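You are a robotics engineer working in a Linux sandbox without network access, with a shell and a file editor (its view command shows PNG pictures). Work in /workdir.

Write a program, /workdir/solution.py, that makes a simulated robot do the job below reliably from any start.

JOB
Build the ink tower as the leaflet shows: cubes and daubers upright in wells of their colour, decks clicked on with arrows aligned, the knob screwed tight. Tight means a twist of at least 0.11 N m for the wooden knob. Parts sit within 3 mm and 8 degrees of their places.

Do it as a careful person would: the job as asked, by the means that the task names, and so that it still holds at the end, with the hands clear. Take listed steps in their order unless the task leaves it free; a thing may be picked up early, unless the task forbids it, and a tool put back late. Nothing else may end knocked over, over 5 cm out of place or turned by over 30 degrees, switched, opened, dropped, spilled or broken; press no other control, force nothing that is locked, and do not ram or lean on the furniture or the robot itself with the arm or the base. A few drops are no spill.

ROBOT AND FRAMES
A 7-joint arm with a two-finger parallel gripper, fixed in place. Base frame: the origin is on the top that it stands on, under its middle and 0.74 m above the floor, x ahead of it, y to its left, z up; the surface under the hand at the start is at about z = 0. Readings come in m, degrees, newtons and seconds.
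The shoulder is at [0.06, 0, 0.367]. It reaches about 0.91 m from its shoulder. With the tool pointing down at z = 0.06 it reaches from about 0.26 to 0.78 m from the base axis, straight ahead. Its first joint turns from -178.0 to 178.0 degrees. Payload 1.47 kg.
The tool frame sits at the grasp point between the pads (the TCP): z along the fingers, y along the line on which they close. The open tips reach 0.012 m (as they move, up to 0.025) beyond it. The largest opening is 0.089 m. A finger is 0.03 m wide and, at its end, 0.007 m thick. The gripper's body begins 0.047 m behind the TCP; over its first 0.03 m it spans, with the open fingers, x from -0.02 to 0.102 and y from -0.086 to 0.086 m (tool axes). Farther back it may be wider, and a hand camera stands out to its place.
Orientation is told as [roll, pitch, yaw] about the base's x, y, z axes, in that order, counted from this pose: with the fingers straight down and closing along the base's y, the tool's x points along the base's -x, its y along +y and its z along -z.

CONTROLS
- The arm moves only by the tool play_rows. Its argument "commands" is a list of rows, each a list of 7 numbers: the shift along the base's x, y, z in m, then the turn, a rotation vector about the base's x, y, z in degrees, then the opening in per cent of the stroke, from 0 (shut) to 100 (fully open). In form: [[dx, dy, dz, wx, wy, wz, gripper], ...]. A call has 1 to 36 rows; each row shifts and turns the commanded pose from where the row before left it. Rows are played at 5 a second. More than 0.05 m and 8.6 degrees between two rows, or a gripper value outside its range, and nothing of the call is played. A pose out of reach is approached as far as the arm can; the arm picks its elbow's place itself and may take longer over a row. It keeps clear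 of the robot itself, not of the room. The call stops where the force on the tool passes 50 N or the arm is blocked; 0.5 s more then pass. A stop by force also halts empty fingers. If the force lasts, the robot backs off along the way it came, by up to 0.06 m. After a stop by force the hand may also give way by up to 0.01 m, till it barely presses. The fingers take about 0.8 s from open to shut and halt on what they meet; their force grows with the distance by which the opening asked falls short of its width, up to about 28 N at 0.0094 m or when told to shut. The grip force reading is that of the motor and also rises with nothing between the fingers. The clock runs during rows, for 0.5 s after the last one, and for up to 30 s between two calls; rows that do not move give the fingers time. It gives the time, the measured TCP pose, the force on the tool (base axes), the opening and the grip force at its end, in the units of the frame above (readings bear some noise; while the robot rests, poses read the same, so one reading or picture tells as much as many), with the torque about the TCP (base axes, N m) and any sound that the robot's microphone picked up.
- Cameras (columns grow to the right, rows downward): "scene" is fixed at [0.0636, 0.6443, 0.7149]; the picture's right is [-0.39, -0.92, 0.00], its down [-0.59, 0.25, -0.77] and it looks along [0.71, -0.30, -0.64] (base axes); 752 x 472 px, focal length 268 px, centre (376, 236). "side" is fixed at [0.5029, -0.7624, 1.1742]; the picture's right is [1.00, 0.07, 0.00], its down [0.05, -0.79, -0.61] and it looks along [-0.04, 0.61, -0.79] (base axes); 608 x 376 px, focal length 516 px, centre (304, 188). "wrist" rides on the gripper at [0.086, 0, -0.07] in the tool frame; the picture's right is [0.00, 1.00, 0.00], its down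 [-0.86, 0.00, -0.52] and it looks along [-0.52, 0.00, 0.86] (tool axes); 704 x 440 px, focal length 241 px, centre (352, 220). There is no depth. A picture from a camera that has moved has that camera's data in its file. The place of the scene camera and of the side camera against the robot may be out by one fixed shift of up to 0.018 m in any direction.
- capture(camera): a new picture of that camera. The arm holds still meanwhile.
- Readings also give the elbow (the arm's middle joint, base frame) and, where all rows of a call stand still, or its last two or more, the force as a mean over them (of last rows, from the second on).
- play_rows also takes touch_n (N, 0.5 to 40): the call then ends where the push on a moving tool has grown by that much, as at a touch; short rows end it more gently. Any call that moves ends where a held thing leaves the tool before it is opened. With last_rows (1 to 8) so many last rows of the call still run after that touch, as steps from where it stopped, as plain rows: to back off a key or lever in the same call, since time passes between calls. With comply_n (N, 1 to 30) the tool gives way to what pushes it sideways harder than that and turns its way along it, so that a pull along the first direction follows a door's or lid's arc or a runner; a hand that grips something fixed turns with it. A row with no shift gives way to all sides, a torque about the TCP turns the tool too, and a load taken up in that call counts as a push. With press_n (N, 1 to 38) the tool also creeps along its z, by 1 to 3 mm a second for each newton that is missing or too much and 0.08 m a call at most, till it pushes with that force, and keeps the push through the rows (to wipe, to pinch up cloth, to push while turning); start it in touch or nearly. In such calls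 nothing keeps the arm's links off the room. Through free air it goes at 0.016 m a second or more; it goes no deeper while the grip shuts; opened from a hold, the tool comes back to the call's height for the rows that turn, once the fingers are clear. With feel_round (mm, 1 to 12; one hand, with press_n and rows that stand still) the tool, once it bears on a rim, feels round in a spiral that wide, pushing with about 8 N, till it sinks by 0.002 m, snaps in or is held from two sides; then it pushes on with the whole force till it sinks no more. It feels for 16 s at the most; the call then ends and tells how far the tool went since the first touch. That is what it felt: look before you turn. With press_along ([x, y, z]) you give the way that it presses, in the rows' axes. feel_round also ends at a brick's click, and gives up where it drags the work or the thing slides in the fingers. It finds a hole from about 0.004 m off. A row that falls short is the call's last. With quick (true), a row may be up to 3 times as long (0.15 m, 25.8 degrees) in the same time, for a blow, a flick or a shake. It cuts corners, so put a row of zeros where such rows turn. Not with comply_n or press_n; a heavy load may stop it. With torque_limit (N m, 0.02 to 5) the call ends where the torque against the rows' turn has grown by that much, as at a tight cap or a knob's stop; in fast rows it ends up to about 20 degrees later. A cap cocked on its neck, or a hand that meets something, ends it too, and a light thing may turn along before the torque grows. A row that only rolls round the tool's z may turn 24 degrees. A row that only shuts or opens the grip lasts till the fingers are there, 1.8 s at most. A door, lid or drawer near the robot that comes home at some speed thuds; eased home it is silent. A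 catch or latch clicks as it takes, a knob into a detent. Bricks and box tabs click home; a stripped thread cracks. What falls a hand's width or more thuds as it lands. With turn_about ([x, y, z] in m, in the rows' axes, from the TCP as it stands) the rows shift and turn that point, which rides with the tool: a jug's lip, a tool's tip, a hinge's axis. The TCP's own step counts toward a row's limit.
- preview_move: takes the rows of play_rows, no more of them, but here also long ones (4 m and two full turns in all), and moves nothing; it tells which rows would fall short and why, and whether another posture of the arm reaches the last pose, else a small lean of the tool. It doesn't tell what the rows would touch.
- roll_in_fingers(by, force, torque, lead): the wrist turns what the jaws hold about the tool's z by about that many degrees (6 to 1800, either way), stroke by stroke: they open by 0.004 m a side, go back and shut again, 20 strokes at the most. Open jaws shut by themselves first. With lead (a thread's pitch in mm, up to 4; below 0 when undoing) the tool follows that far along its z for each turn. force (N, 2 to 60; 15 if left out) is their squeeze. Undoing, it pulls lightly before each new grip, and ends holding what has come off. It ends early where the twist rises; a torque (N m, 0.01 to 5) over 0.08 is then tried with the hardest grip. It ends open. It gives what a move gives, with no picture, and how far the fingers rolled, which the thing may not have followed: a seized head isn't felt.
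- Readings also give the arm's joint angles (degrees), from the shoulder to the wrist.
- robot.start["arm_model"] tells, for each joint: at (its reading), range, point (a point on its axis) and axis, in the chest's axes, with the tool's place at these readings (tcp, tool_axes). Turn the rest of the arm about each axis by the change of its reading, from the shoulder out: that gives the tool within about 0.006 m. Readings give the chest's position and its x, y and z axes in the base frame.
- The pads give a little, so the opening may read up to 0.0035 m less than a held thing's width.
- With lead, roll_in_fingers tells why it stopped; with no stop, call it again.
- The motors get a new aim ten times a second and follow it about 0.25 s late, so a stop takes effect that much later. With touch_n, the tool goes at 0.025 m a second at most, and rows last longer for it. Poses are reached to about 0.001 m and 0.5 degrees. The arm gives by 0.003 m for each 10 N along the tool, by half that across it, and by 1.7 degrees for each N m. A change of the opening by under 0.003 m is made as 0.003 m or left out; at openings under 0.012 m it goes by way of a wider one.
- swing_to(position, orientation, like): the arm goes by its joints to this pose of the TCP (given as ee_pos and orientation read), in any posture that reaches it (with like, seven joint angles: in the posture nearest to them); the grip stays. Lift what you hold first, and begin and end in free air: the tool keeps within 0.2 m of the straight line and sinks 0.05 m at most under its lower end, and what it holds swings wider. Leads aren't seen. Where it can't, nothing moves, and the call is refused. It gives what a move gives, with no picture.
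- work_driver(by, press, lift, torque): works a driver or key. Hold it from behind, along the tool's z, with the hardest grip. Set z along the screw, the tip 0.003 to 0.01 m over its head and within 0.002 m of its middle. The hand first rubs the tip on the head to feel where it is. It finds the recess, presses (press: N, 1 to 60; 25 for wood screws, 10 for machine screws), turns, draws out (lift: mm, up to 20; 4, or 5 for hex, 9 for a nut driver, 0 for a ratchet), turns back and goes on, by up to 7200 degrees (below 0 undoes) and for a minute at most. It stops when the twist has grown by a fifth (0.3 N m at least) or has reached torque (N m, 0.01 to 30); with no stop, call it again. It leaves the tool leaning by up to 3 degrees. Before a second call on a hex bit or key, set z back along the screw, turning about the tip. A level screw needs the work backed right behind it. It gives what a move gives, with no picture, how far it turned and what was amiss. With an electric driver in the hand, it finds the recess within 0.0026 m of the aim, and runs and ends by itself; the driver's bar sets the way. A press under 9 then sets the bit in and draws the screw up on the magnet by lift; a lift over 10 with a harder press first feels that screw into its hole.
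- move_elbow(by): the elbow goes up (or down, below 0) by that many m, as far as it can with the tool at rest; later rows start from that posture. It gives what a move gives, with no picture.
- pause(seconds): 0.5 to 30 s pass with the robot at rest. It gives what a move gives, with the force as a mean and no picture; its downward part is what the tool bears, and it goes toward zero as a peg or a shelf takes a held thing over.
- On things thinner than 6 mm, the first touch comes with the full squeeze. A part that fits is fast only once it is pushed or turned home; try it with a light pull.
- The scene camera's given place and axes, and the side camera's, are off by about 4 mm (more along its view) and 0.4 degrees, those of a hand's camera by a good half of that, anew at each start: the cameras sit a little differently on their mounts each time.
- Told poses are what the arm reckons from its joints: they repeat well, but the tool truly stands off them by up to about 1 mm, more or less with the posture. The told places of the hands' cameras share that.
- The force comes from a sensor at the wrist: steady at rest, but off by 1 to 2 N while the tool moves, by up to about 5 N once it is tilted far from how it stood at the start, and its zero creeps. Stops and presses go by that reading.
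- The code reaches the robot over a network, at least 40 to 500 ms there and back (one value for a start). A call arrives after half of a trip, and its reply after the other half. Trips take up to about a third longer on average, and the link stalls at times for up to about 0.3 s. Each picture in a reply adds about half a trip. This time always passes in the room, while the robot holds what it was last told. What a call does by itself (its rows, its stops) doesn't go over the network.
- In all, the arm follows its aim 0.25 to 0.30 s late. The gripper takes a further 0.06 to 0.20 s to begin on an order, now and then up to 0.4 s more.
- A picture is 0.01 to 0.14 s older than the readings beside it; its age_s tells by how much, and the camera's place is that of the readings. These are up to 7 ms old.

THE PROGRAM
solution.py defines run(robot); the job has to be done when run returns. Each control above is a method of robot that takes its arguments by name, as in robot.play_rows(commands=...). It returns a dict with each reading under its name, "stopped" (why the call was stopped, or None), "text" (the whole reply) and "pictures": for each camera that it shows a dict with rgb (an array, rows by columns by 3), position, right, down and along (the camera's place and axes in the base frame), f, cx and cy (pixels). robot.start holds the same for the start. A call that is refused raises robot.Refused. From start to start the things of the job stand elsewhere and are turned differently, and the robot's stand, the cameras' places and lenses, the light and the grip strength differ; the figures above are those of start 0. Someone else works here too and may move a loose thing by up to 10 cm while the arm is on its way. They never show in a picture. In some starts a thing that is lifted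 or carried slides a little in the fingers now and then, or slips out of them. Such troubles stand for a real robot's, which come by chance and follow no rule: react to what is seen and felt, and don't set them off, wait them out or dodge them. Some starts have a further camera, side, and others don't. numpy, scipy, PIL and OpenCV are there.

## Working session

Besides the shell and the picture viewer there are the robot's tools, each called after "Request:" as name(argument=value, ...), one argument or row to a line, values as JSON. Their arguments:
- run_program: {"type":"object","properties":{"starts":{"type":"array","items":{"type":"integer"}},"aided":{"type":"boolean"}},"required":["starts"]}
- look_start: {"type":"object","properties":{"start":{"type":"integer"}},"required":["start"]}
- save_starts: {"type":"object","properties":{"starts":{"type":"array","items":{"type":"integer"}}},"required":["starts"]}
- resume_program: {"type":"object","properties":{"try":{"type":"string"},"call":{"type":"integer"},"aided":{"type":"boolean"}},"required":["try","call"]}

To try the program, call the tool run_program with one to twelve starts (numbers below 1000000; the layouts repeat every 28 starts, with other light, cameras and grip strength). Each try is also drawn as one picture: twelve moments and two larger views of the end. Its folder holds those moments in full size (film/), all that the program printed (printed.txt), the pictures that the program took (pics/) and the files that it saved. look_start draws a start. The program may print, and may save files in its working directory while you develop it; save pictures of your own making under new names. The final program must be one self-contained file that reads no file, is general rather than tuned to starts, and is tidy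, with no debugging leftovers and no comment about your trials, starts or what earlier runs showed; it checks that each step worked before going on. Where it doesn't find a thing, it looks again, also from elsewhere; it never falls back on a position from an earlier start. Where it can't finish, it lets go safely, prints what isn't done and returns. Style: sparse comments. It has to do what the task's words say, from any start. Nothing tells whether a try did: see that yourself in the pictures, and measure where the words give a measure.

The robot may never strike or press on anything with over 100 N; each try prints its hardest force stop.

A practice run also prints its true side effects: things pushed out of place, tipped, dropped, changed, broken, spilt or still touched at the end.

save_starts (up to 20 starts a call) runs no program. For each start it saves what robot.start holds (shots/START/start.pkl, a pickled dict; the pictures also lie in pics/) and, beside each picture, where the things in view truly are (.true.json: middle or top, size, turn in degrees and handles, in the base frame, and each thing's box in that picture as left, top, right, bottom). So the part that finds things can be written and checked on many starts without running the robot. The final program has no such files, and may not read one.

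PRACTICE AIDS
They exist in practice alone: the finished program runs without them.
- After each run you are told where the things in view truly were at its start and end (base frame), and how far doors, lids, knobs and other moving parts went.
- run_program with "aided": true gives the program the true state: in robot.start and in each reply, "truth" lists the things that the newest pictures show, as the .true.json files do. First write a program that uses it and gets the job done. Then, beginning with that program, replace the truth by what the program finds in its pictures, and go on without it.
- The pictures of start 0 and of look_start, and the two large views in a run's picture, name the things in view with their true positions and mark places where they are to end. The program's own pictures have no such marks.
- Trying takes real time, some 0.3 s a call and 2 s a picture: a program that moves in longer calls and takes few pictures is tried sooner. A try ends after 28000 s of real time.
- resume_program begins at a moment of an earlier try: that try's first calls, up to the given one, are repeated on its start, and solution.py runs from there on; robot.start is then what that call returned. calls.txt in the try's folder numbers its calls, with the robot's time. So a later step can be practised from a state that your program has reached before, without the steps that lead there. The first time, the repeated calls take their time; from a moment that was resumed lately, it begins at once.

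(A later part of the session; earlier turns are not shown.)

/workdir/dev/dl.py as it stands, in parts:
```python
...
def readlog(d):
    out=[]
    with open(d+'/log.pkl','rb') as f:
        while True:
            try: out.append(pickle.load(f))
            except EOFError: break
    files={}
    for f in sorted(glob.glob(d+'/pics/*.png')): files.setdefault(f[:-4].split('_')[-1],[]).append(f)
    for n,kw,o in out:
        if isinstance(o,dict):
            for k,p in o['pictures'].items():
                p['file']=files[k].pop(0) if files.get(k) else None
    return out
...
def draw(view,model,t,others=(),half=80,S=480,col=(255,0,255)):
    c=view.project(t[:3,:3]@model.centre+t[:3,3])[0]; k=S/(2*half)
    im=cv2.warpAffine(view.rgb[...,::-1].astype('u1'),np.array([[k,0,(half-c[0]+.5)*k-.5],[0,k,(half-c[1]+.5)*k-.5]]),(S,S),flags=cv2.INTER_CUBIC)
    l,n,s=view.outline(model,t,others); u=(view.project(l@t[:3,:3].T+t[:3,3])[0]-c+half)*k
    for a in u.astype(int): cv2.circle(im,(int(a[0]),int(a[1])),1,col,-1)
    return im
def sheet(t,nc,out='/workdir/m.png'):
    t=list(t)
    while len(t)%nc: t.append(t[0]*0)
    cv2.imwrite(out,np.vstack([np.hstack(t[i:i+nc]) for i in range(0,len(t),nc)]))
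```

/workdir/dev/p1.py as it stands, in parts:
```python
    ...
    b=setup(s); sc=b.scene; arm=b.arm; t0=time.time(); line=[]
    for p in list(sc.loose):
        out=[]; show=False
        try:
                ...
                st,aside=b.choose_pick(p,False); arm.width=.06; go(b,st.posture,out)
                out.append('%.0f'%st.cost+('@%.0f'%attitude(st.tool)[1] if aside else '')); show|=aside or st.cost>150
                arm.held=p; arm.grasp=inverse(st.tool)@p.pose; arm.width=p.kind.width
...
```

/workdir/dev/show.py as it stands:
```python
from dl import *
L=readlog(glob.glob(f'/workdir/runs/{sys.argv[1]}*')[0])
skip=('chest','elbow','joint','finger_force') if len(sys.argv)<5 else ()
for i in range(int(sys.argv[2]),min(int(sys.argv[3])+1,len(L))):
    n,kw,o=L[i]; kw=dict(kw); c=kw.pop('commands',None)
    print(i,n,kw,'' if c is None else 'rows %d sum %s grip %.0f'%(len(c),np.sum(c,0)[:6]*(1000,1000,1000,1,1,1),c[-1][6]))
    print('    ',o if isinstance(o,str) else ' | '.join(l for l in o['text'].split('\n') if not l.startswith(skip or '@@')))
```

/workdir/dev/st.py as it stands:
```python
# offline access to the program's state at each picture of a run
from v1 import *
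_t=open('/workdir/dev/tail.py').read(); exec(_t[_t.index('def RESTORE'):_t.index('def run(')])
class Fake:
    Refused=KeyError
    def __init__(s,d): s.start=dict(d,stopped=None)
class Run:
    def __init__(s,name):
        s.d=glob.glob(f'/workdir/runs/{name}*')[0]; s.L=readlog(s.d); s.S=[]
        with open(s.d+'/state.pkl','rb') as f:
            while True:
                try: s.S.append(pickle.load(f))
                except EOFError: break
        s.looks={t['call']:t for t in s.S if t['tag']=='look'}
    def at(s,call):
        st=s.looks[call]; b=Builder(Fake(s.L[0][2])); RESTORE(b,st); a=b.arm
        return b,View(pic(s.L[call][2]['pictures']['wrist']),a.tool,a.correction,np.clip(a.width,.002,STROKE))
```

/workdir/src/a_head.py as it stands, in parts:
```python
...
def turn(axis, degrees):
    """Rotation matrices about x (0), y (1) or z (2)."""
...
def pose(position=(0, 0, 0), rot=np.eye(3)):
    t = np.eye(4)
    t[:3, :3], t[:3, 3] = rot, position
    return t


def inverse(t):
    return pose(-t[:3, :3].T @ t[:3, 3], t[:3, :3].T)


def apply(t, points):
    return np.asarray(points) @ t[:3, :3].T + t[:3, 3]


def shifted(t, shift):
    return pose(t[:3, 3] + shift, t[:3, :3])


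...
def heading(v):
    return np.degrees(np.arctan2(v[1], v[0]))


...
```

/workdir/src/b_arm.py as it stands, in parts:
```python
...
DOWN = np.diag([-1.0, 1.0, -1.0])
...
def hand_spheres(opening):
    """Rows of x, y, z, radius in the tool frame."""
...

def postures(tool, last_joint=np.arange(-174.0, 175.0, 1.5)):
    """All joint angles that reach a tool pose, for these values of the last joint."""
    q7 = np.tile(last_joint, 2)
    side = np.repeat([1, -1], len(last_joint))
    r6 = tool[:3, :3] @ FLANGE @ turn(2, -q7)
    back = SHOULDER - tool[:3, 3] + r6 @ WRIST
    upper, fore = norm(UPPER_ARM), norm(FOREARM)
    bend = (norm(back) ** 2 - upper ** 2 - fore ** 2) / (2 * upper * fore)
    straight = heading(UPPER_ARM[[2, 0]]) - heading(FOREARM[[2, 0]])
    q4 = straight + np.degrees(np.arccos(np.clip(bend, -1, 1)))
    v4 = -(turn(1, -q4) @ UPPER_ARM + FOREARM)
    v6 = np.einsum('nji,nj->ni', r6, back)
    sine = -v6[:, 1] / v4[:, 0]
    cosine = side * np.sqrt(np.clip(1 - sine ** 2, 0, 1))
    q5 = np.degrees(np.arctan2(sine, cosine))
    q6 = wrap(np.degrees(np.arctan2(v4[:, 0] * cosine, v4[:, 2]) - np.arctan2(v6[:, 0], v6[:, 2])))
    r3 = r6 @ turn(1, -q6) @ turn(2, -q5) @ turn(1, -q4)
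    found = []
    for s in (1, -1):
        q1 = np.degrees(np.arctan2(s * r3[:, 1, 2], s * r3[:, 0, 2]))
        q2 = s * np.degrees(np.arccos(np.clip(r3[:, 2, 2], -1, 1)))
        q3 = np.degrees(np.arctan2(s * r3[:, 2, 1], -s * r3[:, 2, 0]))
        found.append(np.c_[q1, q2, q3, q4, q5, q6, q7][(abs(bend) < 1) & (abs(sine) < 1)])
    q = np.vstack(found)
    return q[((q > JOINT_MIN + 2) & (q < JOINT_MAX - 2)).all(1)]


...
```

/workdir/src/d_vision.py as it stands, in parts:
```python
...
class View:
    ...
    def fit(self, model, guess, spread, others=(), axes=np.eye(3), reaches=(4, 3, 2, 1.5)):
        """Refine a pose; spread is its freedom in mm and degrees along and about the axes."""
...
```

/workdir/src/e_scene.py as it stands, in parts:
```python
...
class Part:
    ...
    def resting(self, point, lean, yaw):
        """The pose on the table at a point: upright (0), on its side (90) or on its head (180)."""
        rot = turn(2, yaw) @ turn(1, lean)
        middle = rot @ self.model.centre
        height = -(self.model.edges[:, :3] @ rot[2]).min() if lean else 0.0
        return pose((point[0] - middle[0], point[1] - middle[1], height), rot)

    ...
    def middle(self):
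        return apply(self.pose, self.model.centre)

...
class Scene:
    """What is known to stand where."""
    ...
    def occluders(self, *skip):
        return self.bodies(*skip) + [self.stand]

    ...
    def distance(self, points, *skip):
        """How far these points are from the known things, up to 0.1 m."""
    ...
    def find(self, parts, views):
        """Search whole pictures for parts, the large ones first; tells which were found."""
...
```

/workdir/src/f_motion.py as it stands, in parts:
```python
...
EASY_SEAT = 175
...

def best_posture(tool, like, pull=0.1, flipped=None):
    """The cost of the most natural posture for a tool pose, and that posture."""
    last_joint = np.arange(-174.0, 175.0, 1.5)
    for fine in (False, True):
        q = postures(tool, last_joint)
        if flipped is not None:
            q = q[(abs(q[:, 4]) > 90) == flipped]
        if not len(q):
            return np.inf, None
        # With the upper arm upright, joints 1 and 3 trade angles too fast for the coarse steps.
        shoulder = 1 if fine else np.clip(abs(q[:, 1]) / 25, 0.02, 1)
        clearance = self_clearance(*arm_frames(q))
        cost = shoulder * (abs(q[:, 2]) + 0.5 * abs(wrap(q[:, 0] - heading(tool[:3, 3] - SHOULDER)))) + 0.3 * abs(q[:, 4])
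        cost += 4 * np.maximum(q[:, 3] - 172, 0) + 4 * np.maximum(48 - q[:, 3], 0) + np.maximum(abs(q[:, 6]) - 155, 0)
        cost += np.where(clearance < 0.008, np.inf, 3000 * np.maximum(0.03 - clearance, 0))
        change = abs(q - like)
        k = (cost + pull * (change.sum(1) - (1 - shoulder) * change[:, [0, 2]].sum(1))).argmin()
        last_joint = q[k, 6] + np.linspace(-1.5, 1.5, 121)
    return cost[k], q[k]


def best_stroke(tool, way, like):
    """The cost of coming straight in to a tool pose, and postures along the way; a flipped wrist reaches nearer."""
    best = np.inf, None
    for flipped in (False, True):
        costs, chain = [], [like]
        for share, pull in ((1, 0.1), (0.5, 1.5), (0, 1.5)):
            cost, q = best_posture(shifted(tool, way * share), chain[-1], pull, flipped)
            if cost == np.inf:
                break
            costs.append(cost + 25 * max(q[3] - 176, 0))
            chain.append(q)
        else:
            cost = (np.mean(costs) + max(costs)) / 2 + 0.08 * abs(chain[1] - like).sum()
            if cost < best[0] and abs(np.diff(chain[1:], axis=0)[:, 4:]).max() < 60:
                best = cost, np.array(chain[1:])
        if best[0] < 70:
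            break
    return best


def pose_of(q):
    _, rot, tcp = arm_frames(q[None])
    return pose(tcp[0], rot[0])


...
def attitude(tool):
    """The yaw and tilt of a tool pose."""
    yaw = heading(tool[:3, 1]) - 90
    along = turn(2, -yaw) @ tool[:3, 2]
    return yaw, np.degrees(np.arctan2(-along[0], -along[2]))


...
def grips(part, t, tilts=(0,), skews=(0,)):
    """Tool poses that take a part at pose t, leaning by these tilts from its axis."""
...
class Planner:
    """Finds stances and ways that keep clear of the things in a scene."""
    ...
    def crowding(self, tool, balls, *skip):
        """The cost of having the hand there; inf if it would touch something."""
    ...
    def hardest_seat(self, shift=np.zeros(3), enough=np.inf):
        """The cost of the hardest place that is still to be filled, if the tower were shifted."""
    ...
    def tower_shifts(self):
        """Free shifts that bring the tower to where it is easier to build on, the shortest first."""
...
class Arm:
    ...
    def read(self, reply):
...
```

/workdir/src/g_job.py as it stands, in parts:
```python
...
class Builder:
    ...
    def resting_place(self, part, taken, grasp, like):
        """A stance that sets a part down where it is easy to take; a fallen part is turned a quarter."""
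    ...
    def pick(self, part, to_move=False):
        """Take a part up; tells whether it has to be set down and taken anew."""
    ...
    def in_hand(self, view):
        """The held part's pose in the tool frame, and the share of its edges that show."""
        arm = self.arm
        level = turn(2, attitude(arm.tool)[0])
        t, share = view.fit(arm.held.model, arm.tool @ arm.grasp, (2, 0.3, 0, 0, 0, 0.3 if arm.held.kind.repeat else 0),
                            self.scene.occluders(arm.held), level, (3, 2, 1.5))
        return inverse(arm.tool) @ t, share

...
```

View /workdir/m.png

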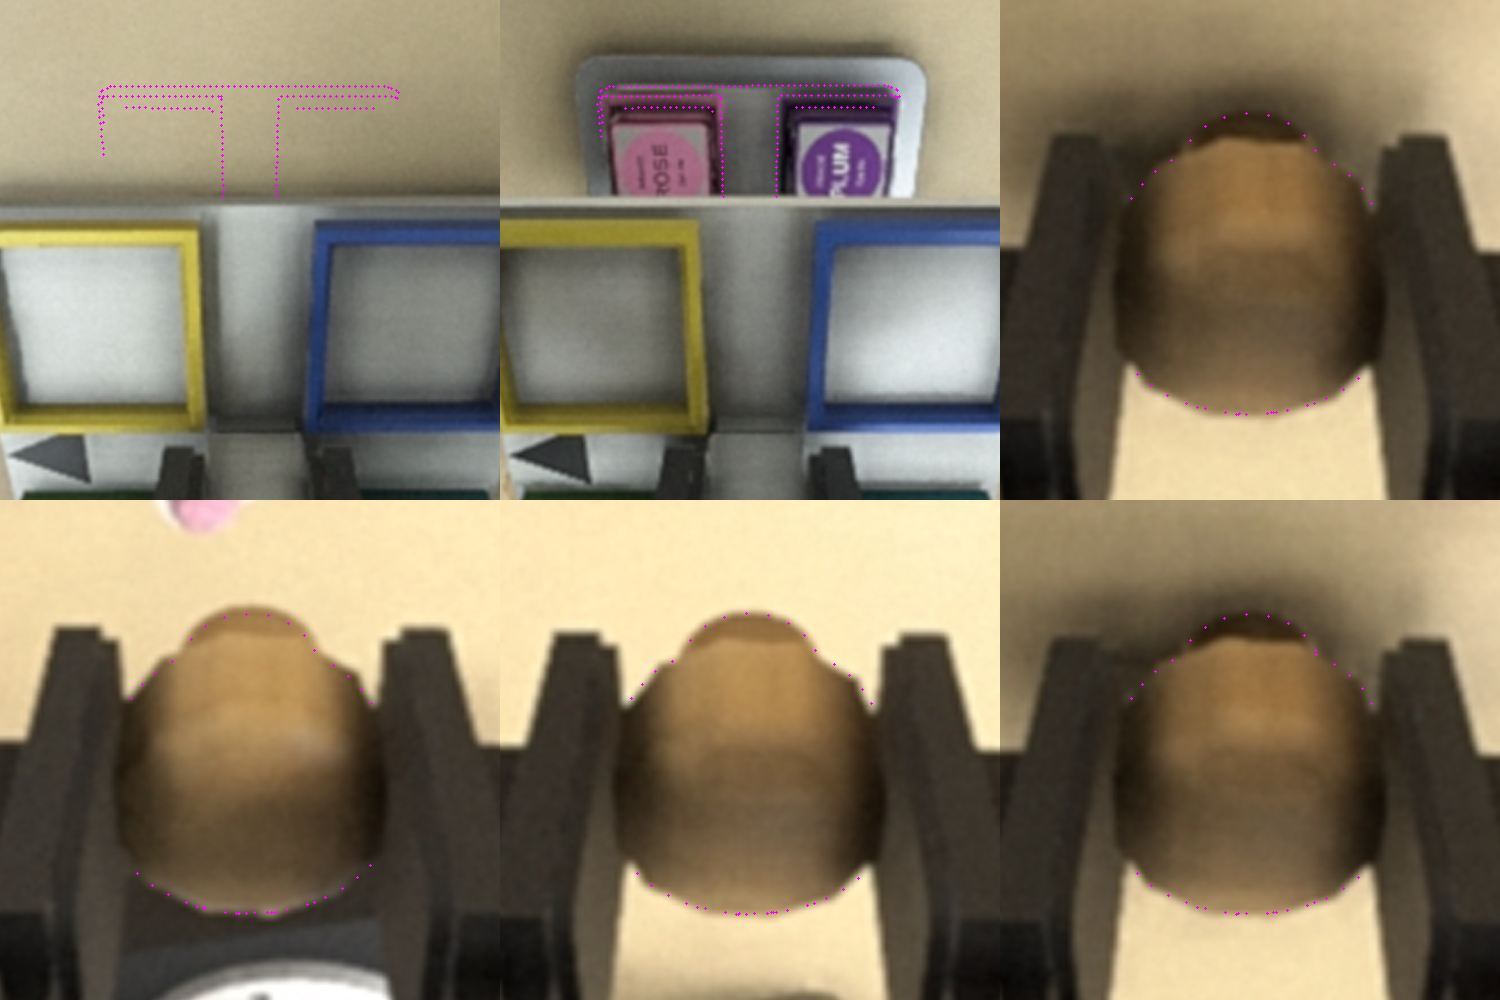

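```bash
cd /workdir/dev; export OMP_NUM_THREADS=1 OPENBLAS_NUM_THREADS=1; sed -i "s#for f in sorted(glob.glob(d+'/pics/\*.png')): #for f in sorted(glob.glob(d+'/pics/*.png'),key=lambda f:int(os.path.basename(f).split('_')[0])): #" dl.py; cat > q4.py <<'E'
from st import *
r=Run('016_start43'); ims=[]
for c in [c for c,s in r.looks.items() if s['held']=='cube deck'][1:3]:
    b,v=r.at(c); sc=b.scene; T=sc.tower
    ims.append(draw(v,T.model,pose((.3121,.36815,0),turn(2,176.77)),sc.occluders(T),half=70,S=500))
ims.append(cv2.resize(v.rgb[:,132:572,::-1].astype('u1'),(500,500)))
r=Run('016_start0')
for c,s in r.looks.items():
    if s['held'] in ('cube deck','teal cube','pink dauber'):
        b,v=r.at(c); a=b.arm; g,sh=b.in_hand(v)
        if sh<.1 or (g-a.grasp)[0,3]<-.0007 and c>300 and len(ims)<6 and a.tool[2,3]>.15:
            t,s2=v.fit(a.held.model,a.tool@a.grasp@pose((0,0,-.003)),(4,.3,4,.1,4,.3),b.scene.occluders(a.held),turn(2,attitude(a.tool)[0]),(8,6,4,3,2,1.5))
            d=inverse(a.tool)@t; print(c,a.held.name,'%.2f'%sh,(d-a.grasp)[:3,3]*1000,Rotation.from_matrix(d[:3,:3]@a.grasp[:3,:3].T).as_rotvec(degrees=True),s2)
            ims.append(draw(v,a.held.model,a.tool@a.grasp,b.scene.occluders(a.held),half=130 if 'deck' in a.held.name else 60,S=500))
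sheet(ims[:6],3)
E
python q4.py
```

```text
107 cube deck 0.09 [0.28 0.05 4.43] [-0.03 -0.24  0.15] 0.67
272 teal cube 0.08 [-0.5  -0.01  4.84] [-0.   -0.86  0.04] 0.86
274 teal cube 0.08 [-0.21 -0.02  4.19] [-0.   -1.33  0.04] 0.98989898989899
```

View /workdir/m.png

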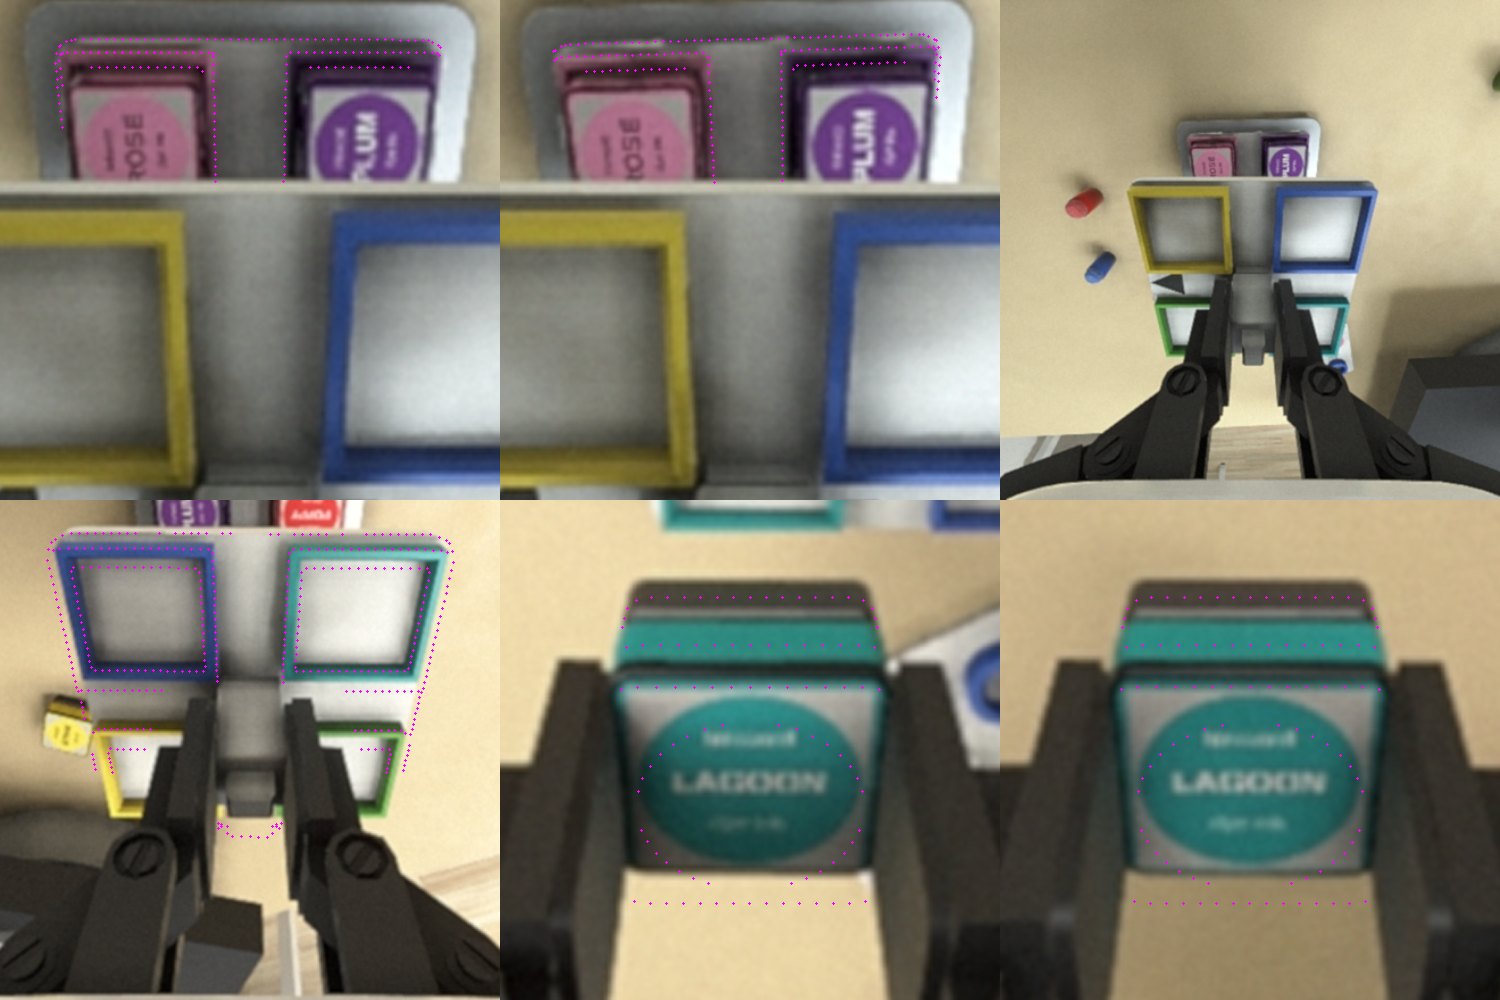

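```bash
cd /workdir
cd dev; export OMP_NUM_THREADS=1 OPENBLAS_NUM_THREADS=1; cat > q5.py <<'E'
from st import *
r=Run('016_start49'); o=r.L[77][2]; print(o['stopped'],o['width'],o.get('heard'),o['time'],r.L[75][2]['time'])
ims=[]
for c in [c for c in r.looks if c>77][:4]:
    b,v=r.at(c); T=b.scene.tower; ims.append(draw(v,T.model,T.pose,[],half=60,S=400))
r=Run('016_start0'); o=r.L[538][2]; print(r.L[538][0],o['stopped'],o['width'],o.get('heard'),o['ee_pos'])
for c in [c for c in r.looks if c>538]:
    b,v=r.at(c); k=b.scene.loose[0]; 
    if k.pose is None: b.scene.find([k],[v])
    ims.append(draw(v,k.model,k.pose if k.pose is not None else k.resting((.603,.001),90,0),[],half=25,S=400))
print(k.pose,k.middle())
for t in (35,-35,45,-45,55,-55):
  for tool in grips(k,k.pose,(t,)):
    st=b.planner.pick(k,k.pose,tool,b.arm.q); print(t,np.round(attitude(tool)),tool[:3,3],b.planner.crowding(tool,hand_spheres(.044),k),st and st.cost, st and b.resting_place(k,tool,inverse(tool)@k.pose,st.posture))
sheet(ims,4)
E
python q5.py
```

```text
Traceback (most recent call last):
  File "/workdir/dev/q5.py", line 2, in <module>
    r=Run('016_start49'); o=r.L[77][2]; print(o['stopped'],o['width'],o.get('heard'),o['time'],r.L[75][2]['time'])
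                                                                                               ~~~~~~~~~~^^^^^^^^
KeyError: 'time'
```

View /workdir/m.png

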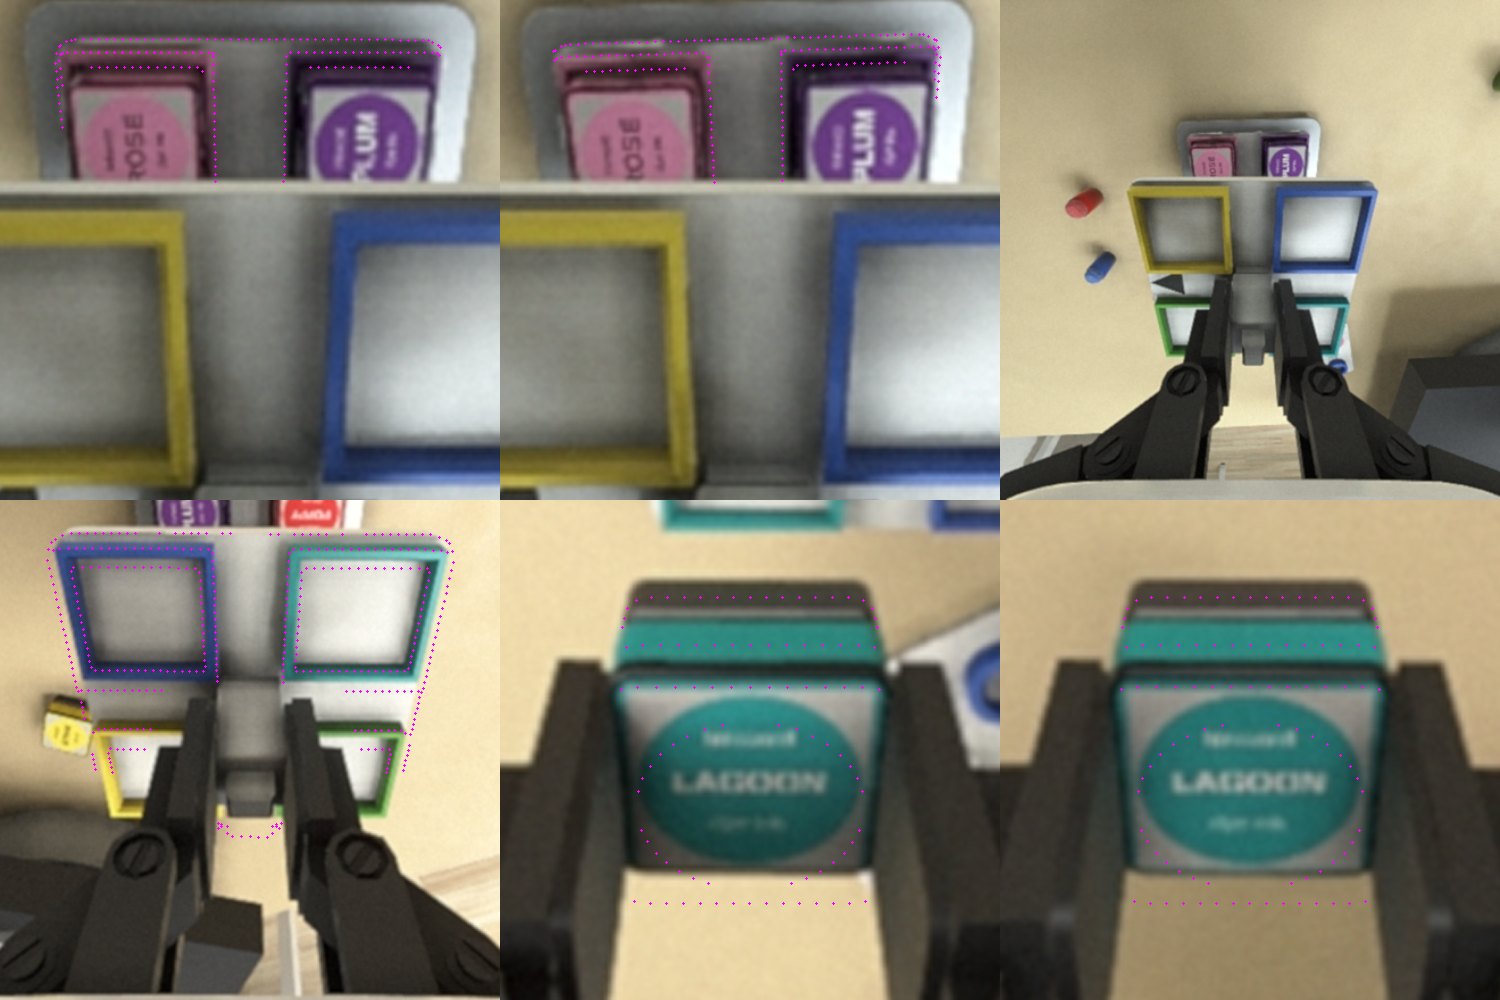

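```bash
cd /workdir/dev; export OMP_NUM_THREADS=1 OPENBLAS_NUM_THREADS=1; sed -i "s/,r.L\[75\]\[2\]\['time'\]//" q5.py; python q5.py && python - <<'E'
import cv2; im=cv2.imread('/workdir/m.png'); print(im.shape)
E
```

```text
stopped in row 4: the held thing left the tool; the commanded pose is now the measured one 0.0 None 151.9
play_rows stopped in row 4: the held thing left the tool; the commanded pose is now the measured one 0.0 None [0.6213, -0.06, 0.0651]
[[ 0.   -0.43  0.9   0.59]
 [ 0.    0.9   0.43 -0.  ]
 [-1.   -0.    0.    0.02]
 [ 0.    0.    0.    1.  ]] [0.6  0.   0.02]
35 [-155.  -55.] [0.62 0.01 0.03] inf None None
-35 [25. 55.] [0.62 0.01 0.03] inf None None
45 [-155.  -45.] [0.62 0.01 0.03] inf None None
-45 [25. 45.] [0.62 0.01 0.03] inf None None
55 [-155.  -35.] [0.62 0.01 0.04] inf None None
-55 [25. 35.] [0.62 0.01 0.04] 126.45916506342034 None None
(800, 1600, 3)
```

View /workdir/m.png

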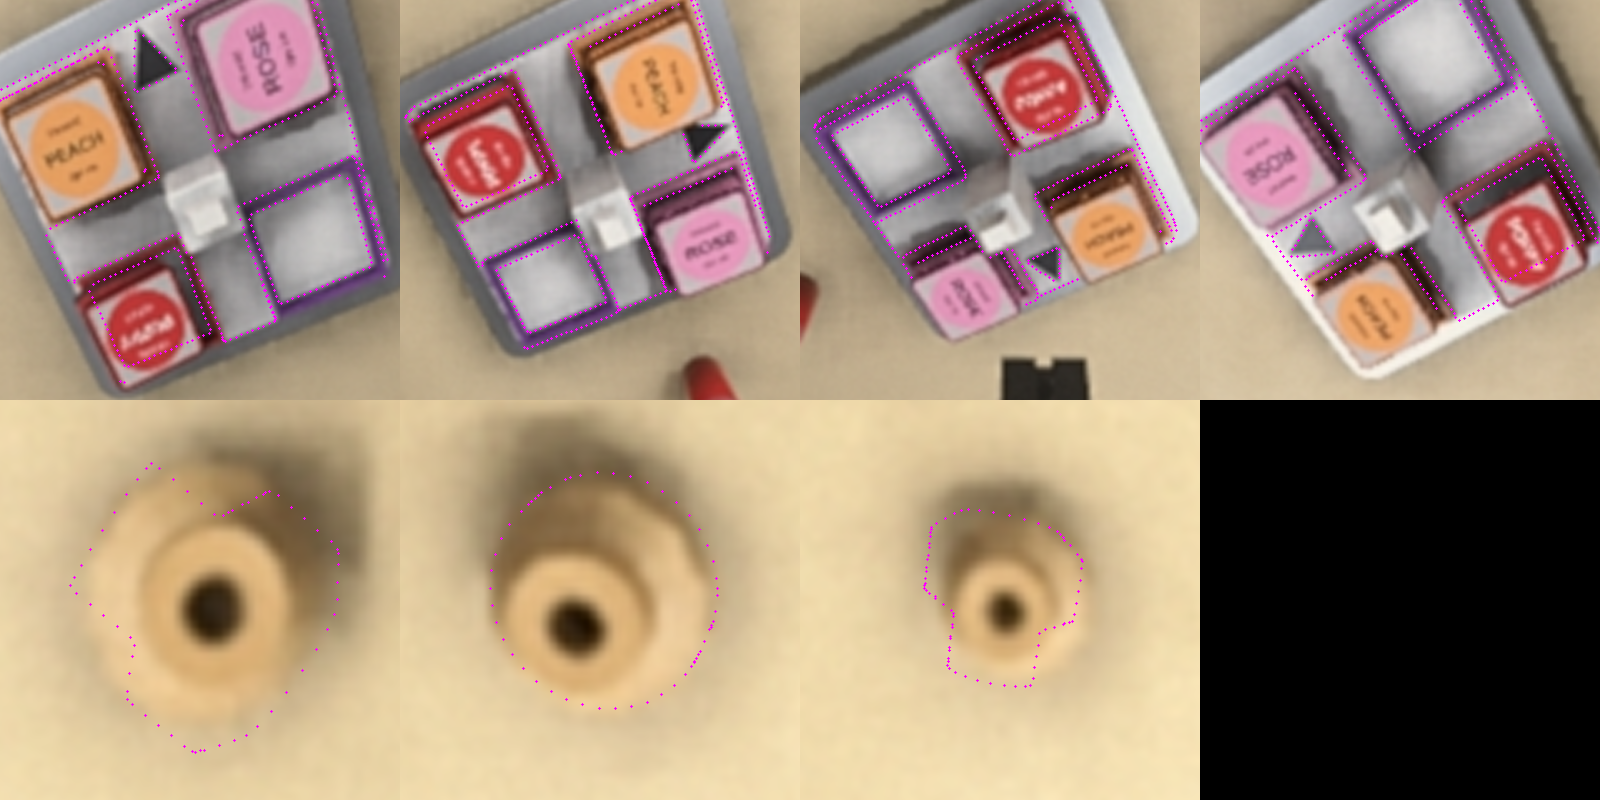

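```bash
cd /workdir; python dev/show.py 016_start0 535 538 2>&1 | cut -c1-220 | head -12; cd dev; python - <<'E'
from st import *
r=Run('016_start0'); b,v=r.at(max(r.looks)); k=b.scene.loose[0]
if k.pose is None: b.scene.find([k],[v])
print(b.scene.backdrop[0][1][:2,3],heading(b.scene.backdrop[0][1][:,0]))
for t in (35,-35,45,-45,55,-55):
  for tool in grips(k,k.pose,(t,)):
    H=hand_spheres(.044); P=apply(tool,H[:,:3]); body=H[:,3]>.008
    print(np.round(attitude(tool)),'table %.3f'%(P[:,2]-H[:,3])[body].min(),'things %.3f'%(b.scene.distance(P,k)-H[:,3]).min(),best_posture(tool,b.arm.q))
E
```

```text
535 capture {'camera': 'wrist'} 
     taken
536 swing_to {'position': [0.6209881930123191, -0.06003275814639601, 0.12709878186867357], 'orientation': [0.0, 2.5444437451708134e-14, 180.0], 'like': [-6.121374762228677, 33.51559275926993, 0.01451739134872046, 105.637
     time: 805.8 | ee_pos: [0.6214, -0.0594, 0.1267] | orientation: [0.1, -0.1, -180.0] | ft_force: [-0.3, 0.6, -0.4] | wrist_torque: [-0.1, -0.06, -0.02] | width: 0.0296
537 capture {'camera': 'wrist'} 
     taken
538 play_rows {} rows 5 sum [  0.   0. -63.   0.   0.   0.] grip 0
     time: 807.5 | ee_pos: [0.6213, -0.06, 0.0651] | orientation: [0.1, -0.1, 180.0] | ft_force: [-0.6, 0.4, 0.6] | wrist_torque: [-0.07, -0.11, 0.0] | width: 0.0 | stopped in row 4: the held thing left the tool; the com
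[0.56 0.17] 44.0
[-155.  -55.] table -0.021 things -0.033 (inf, None)
[25. 55.] table 0.026 things -0.037 (inf, None)
[-155.  -45.] table 0.003 things -0.047 (inf, None)
[25. 45.] table 0.033 things -0.017 (inf, None)
[-155.  -35.] table 0.027 things -0.042 (np.float64(5.704402675600415), array([  5.95,  72.75,  -0.01,  50.73, -10.91,  89.98, -16.  ]))
[25. 35.] table 0.039 things 0.005 (np.float64(14.704402675600399), array([  5.95,  72.75,  -0.01,  50.73, -10.91,  89.98, 164.  ]))
```

```bash
cd /workdir; cp -r src /tmp/src_016
python - <<'E'
p='src/f_motion.py'; s=open(p).read()
s=s.replace("def best_posture(tool, like, pull=0.1, flipped=None):","def best_posture(tool, like, pull=0.1):")
s=s.replace('''        if flipped is not None:
            q = q[(abs(q[:, 4]) > 90) == flipped]
''','')
old=s[s.index('def best_stroke'):s.index('def pose_of')]
s=s.replace(old,'''def best_stroke(tool, way, like):
    """The cost of coming straight in to a tool pose, and postures along the way."""
    costs, chain = [], [like]
    for share, pull in ((1, 0.1), (0.5, 1.5), (0, 1.5)):
        cost, q = best_posture(shifted(tool, way * share), chain[-1], pull)
        if cost == np.inf or (share < 1 and abs(q - chain[-1])[4:].max() > 60):
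            return np.inf, None
        costs.append(cost + 25 * max(q[3] - 176, 0))
        chain.append(q)
    return (np.mean(costs) + max(costs)) / 2 + 0.08 * abs(chain[1] - like).sum(), np.array(chain[1:])


''')
open(p,'w').write(s)
p='src/b_arm.py'; s=open(p).read()
s=s.replace('''    """All joint angles that reach a tool pose, for these values of the last joint."""
    q7 = np.tile(last_joint, 2)
    side = np.repeat([1, -1], len(last_joint))
    r6''','''    """Joint angles that reach a tool pose with the wrist not flipped, for these values of the last joint."""
    r6''')
s=s.replace("def postures(tool, last_joint=np.arange(-174.0, 175.0, 1.5)):","def postures(tool, q7=np.arange(-174.0, 175.0, 1.5)):")
s=s.replace("cosine = side * np.sqrt","cosine = np.sqrt")
open(p,'w').write(s)
E
cd dev; export OMP_NUM_THREADS=1 OPENBLAS_NUM_THREADS=1; python - <<'E'
s=open('p1.py').read()
s=s.replace("    for p in list(sc.loose):\n        out=[]","    if b.planner.hardest_seat()>EASY_SEAT: sc.tower.pose=shifted(sc.tower.pose,next(b.planner.tower_shifts())); line.append('SHIFT')\n    for p in list(sc.loose):\n        out=[]")
s=s.replace("('@%.0f'%attitude(st.tool)[1] if aside else ''))","('@%.0f'%attitude(st.tool)[1] if aside else '')+(' q56 %.0f %.0f'%tuple(st.posture[4:6]) if abs(st.posture[4])>40 else ''))")
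s=s.replace("show|=aside or st.cost>150","show|=st.cost>150")
open('p1.py','w').write(s)
E
(python p1.py $(seq 0 2 27) > /tmp/a.txt 2>&1 &) ; timeout 560 python p1.py $(seq 1 2 27) > /tmp/b.txt 2>&1; sleep 8; cat /tmp/a.txt /tmp/b.txt | sed 's/leaf [^ ]* [^ ]* [^ ]*//' | cut -c1-250
```

```text
0 14s  
2 23s  pink cube 151@45 v2 v2 15 v2 s99
4 37s  SHIFT | red dauber v2 153 v2 s20
6 22s  purple cube 155 s82
8 12s  blue dauber v2 154 v2 s20
10 24s  SHIFT | red cube v2 169@-35 13 s88
12 15s  
14 48s  
16 24s  teal cube v2 214 v2 s91
18 13s  cube deck 200 s17
20 42s  
22 26s  
24 35s  
26 11s  
1 33s  pink cube 174 s82 | blue dauber 211 s25
3 8s  
5 20s  teal cube 218 s93
7 36s  
9 25s  
11 25s  SHIFT
13 31s  purple cube v2 235@45 v2 15 s92
15 38s  purple cube 186@45 q56 -62 28 v2 v2 13 s95 | blue cube 200 s87
17 37s  
19 14s  
21 35s  cube deck EARLY red dauber 45@-15 12 s13
23 21s  pink cube v2 174 s101
25 39s  yellow cube 180 s87
27 13s  red dauber v2 196@52 v2 v2 17 s27
```

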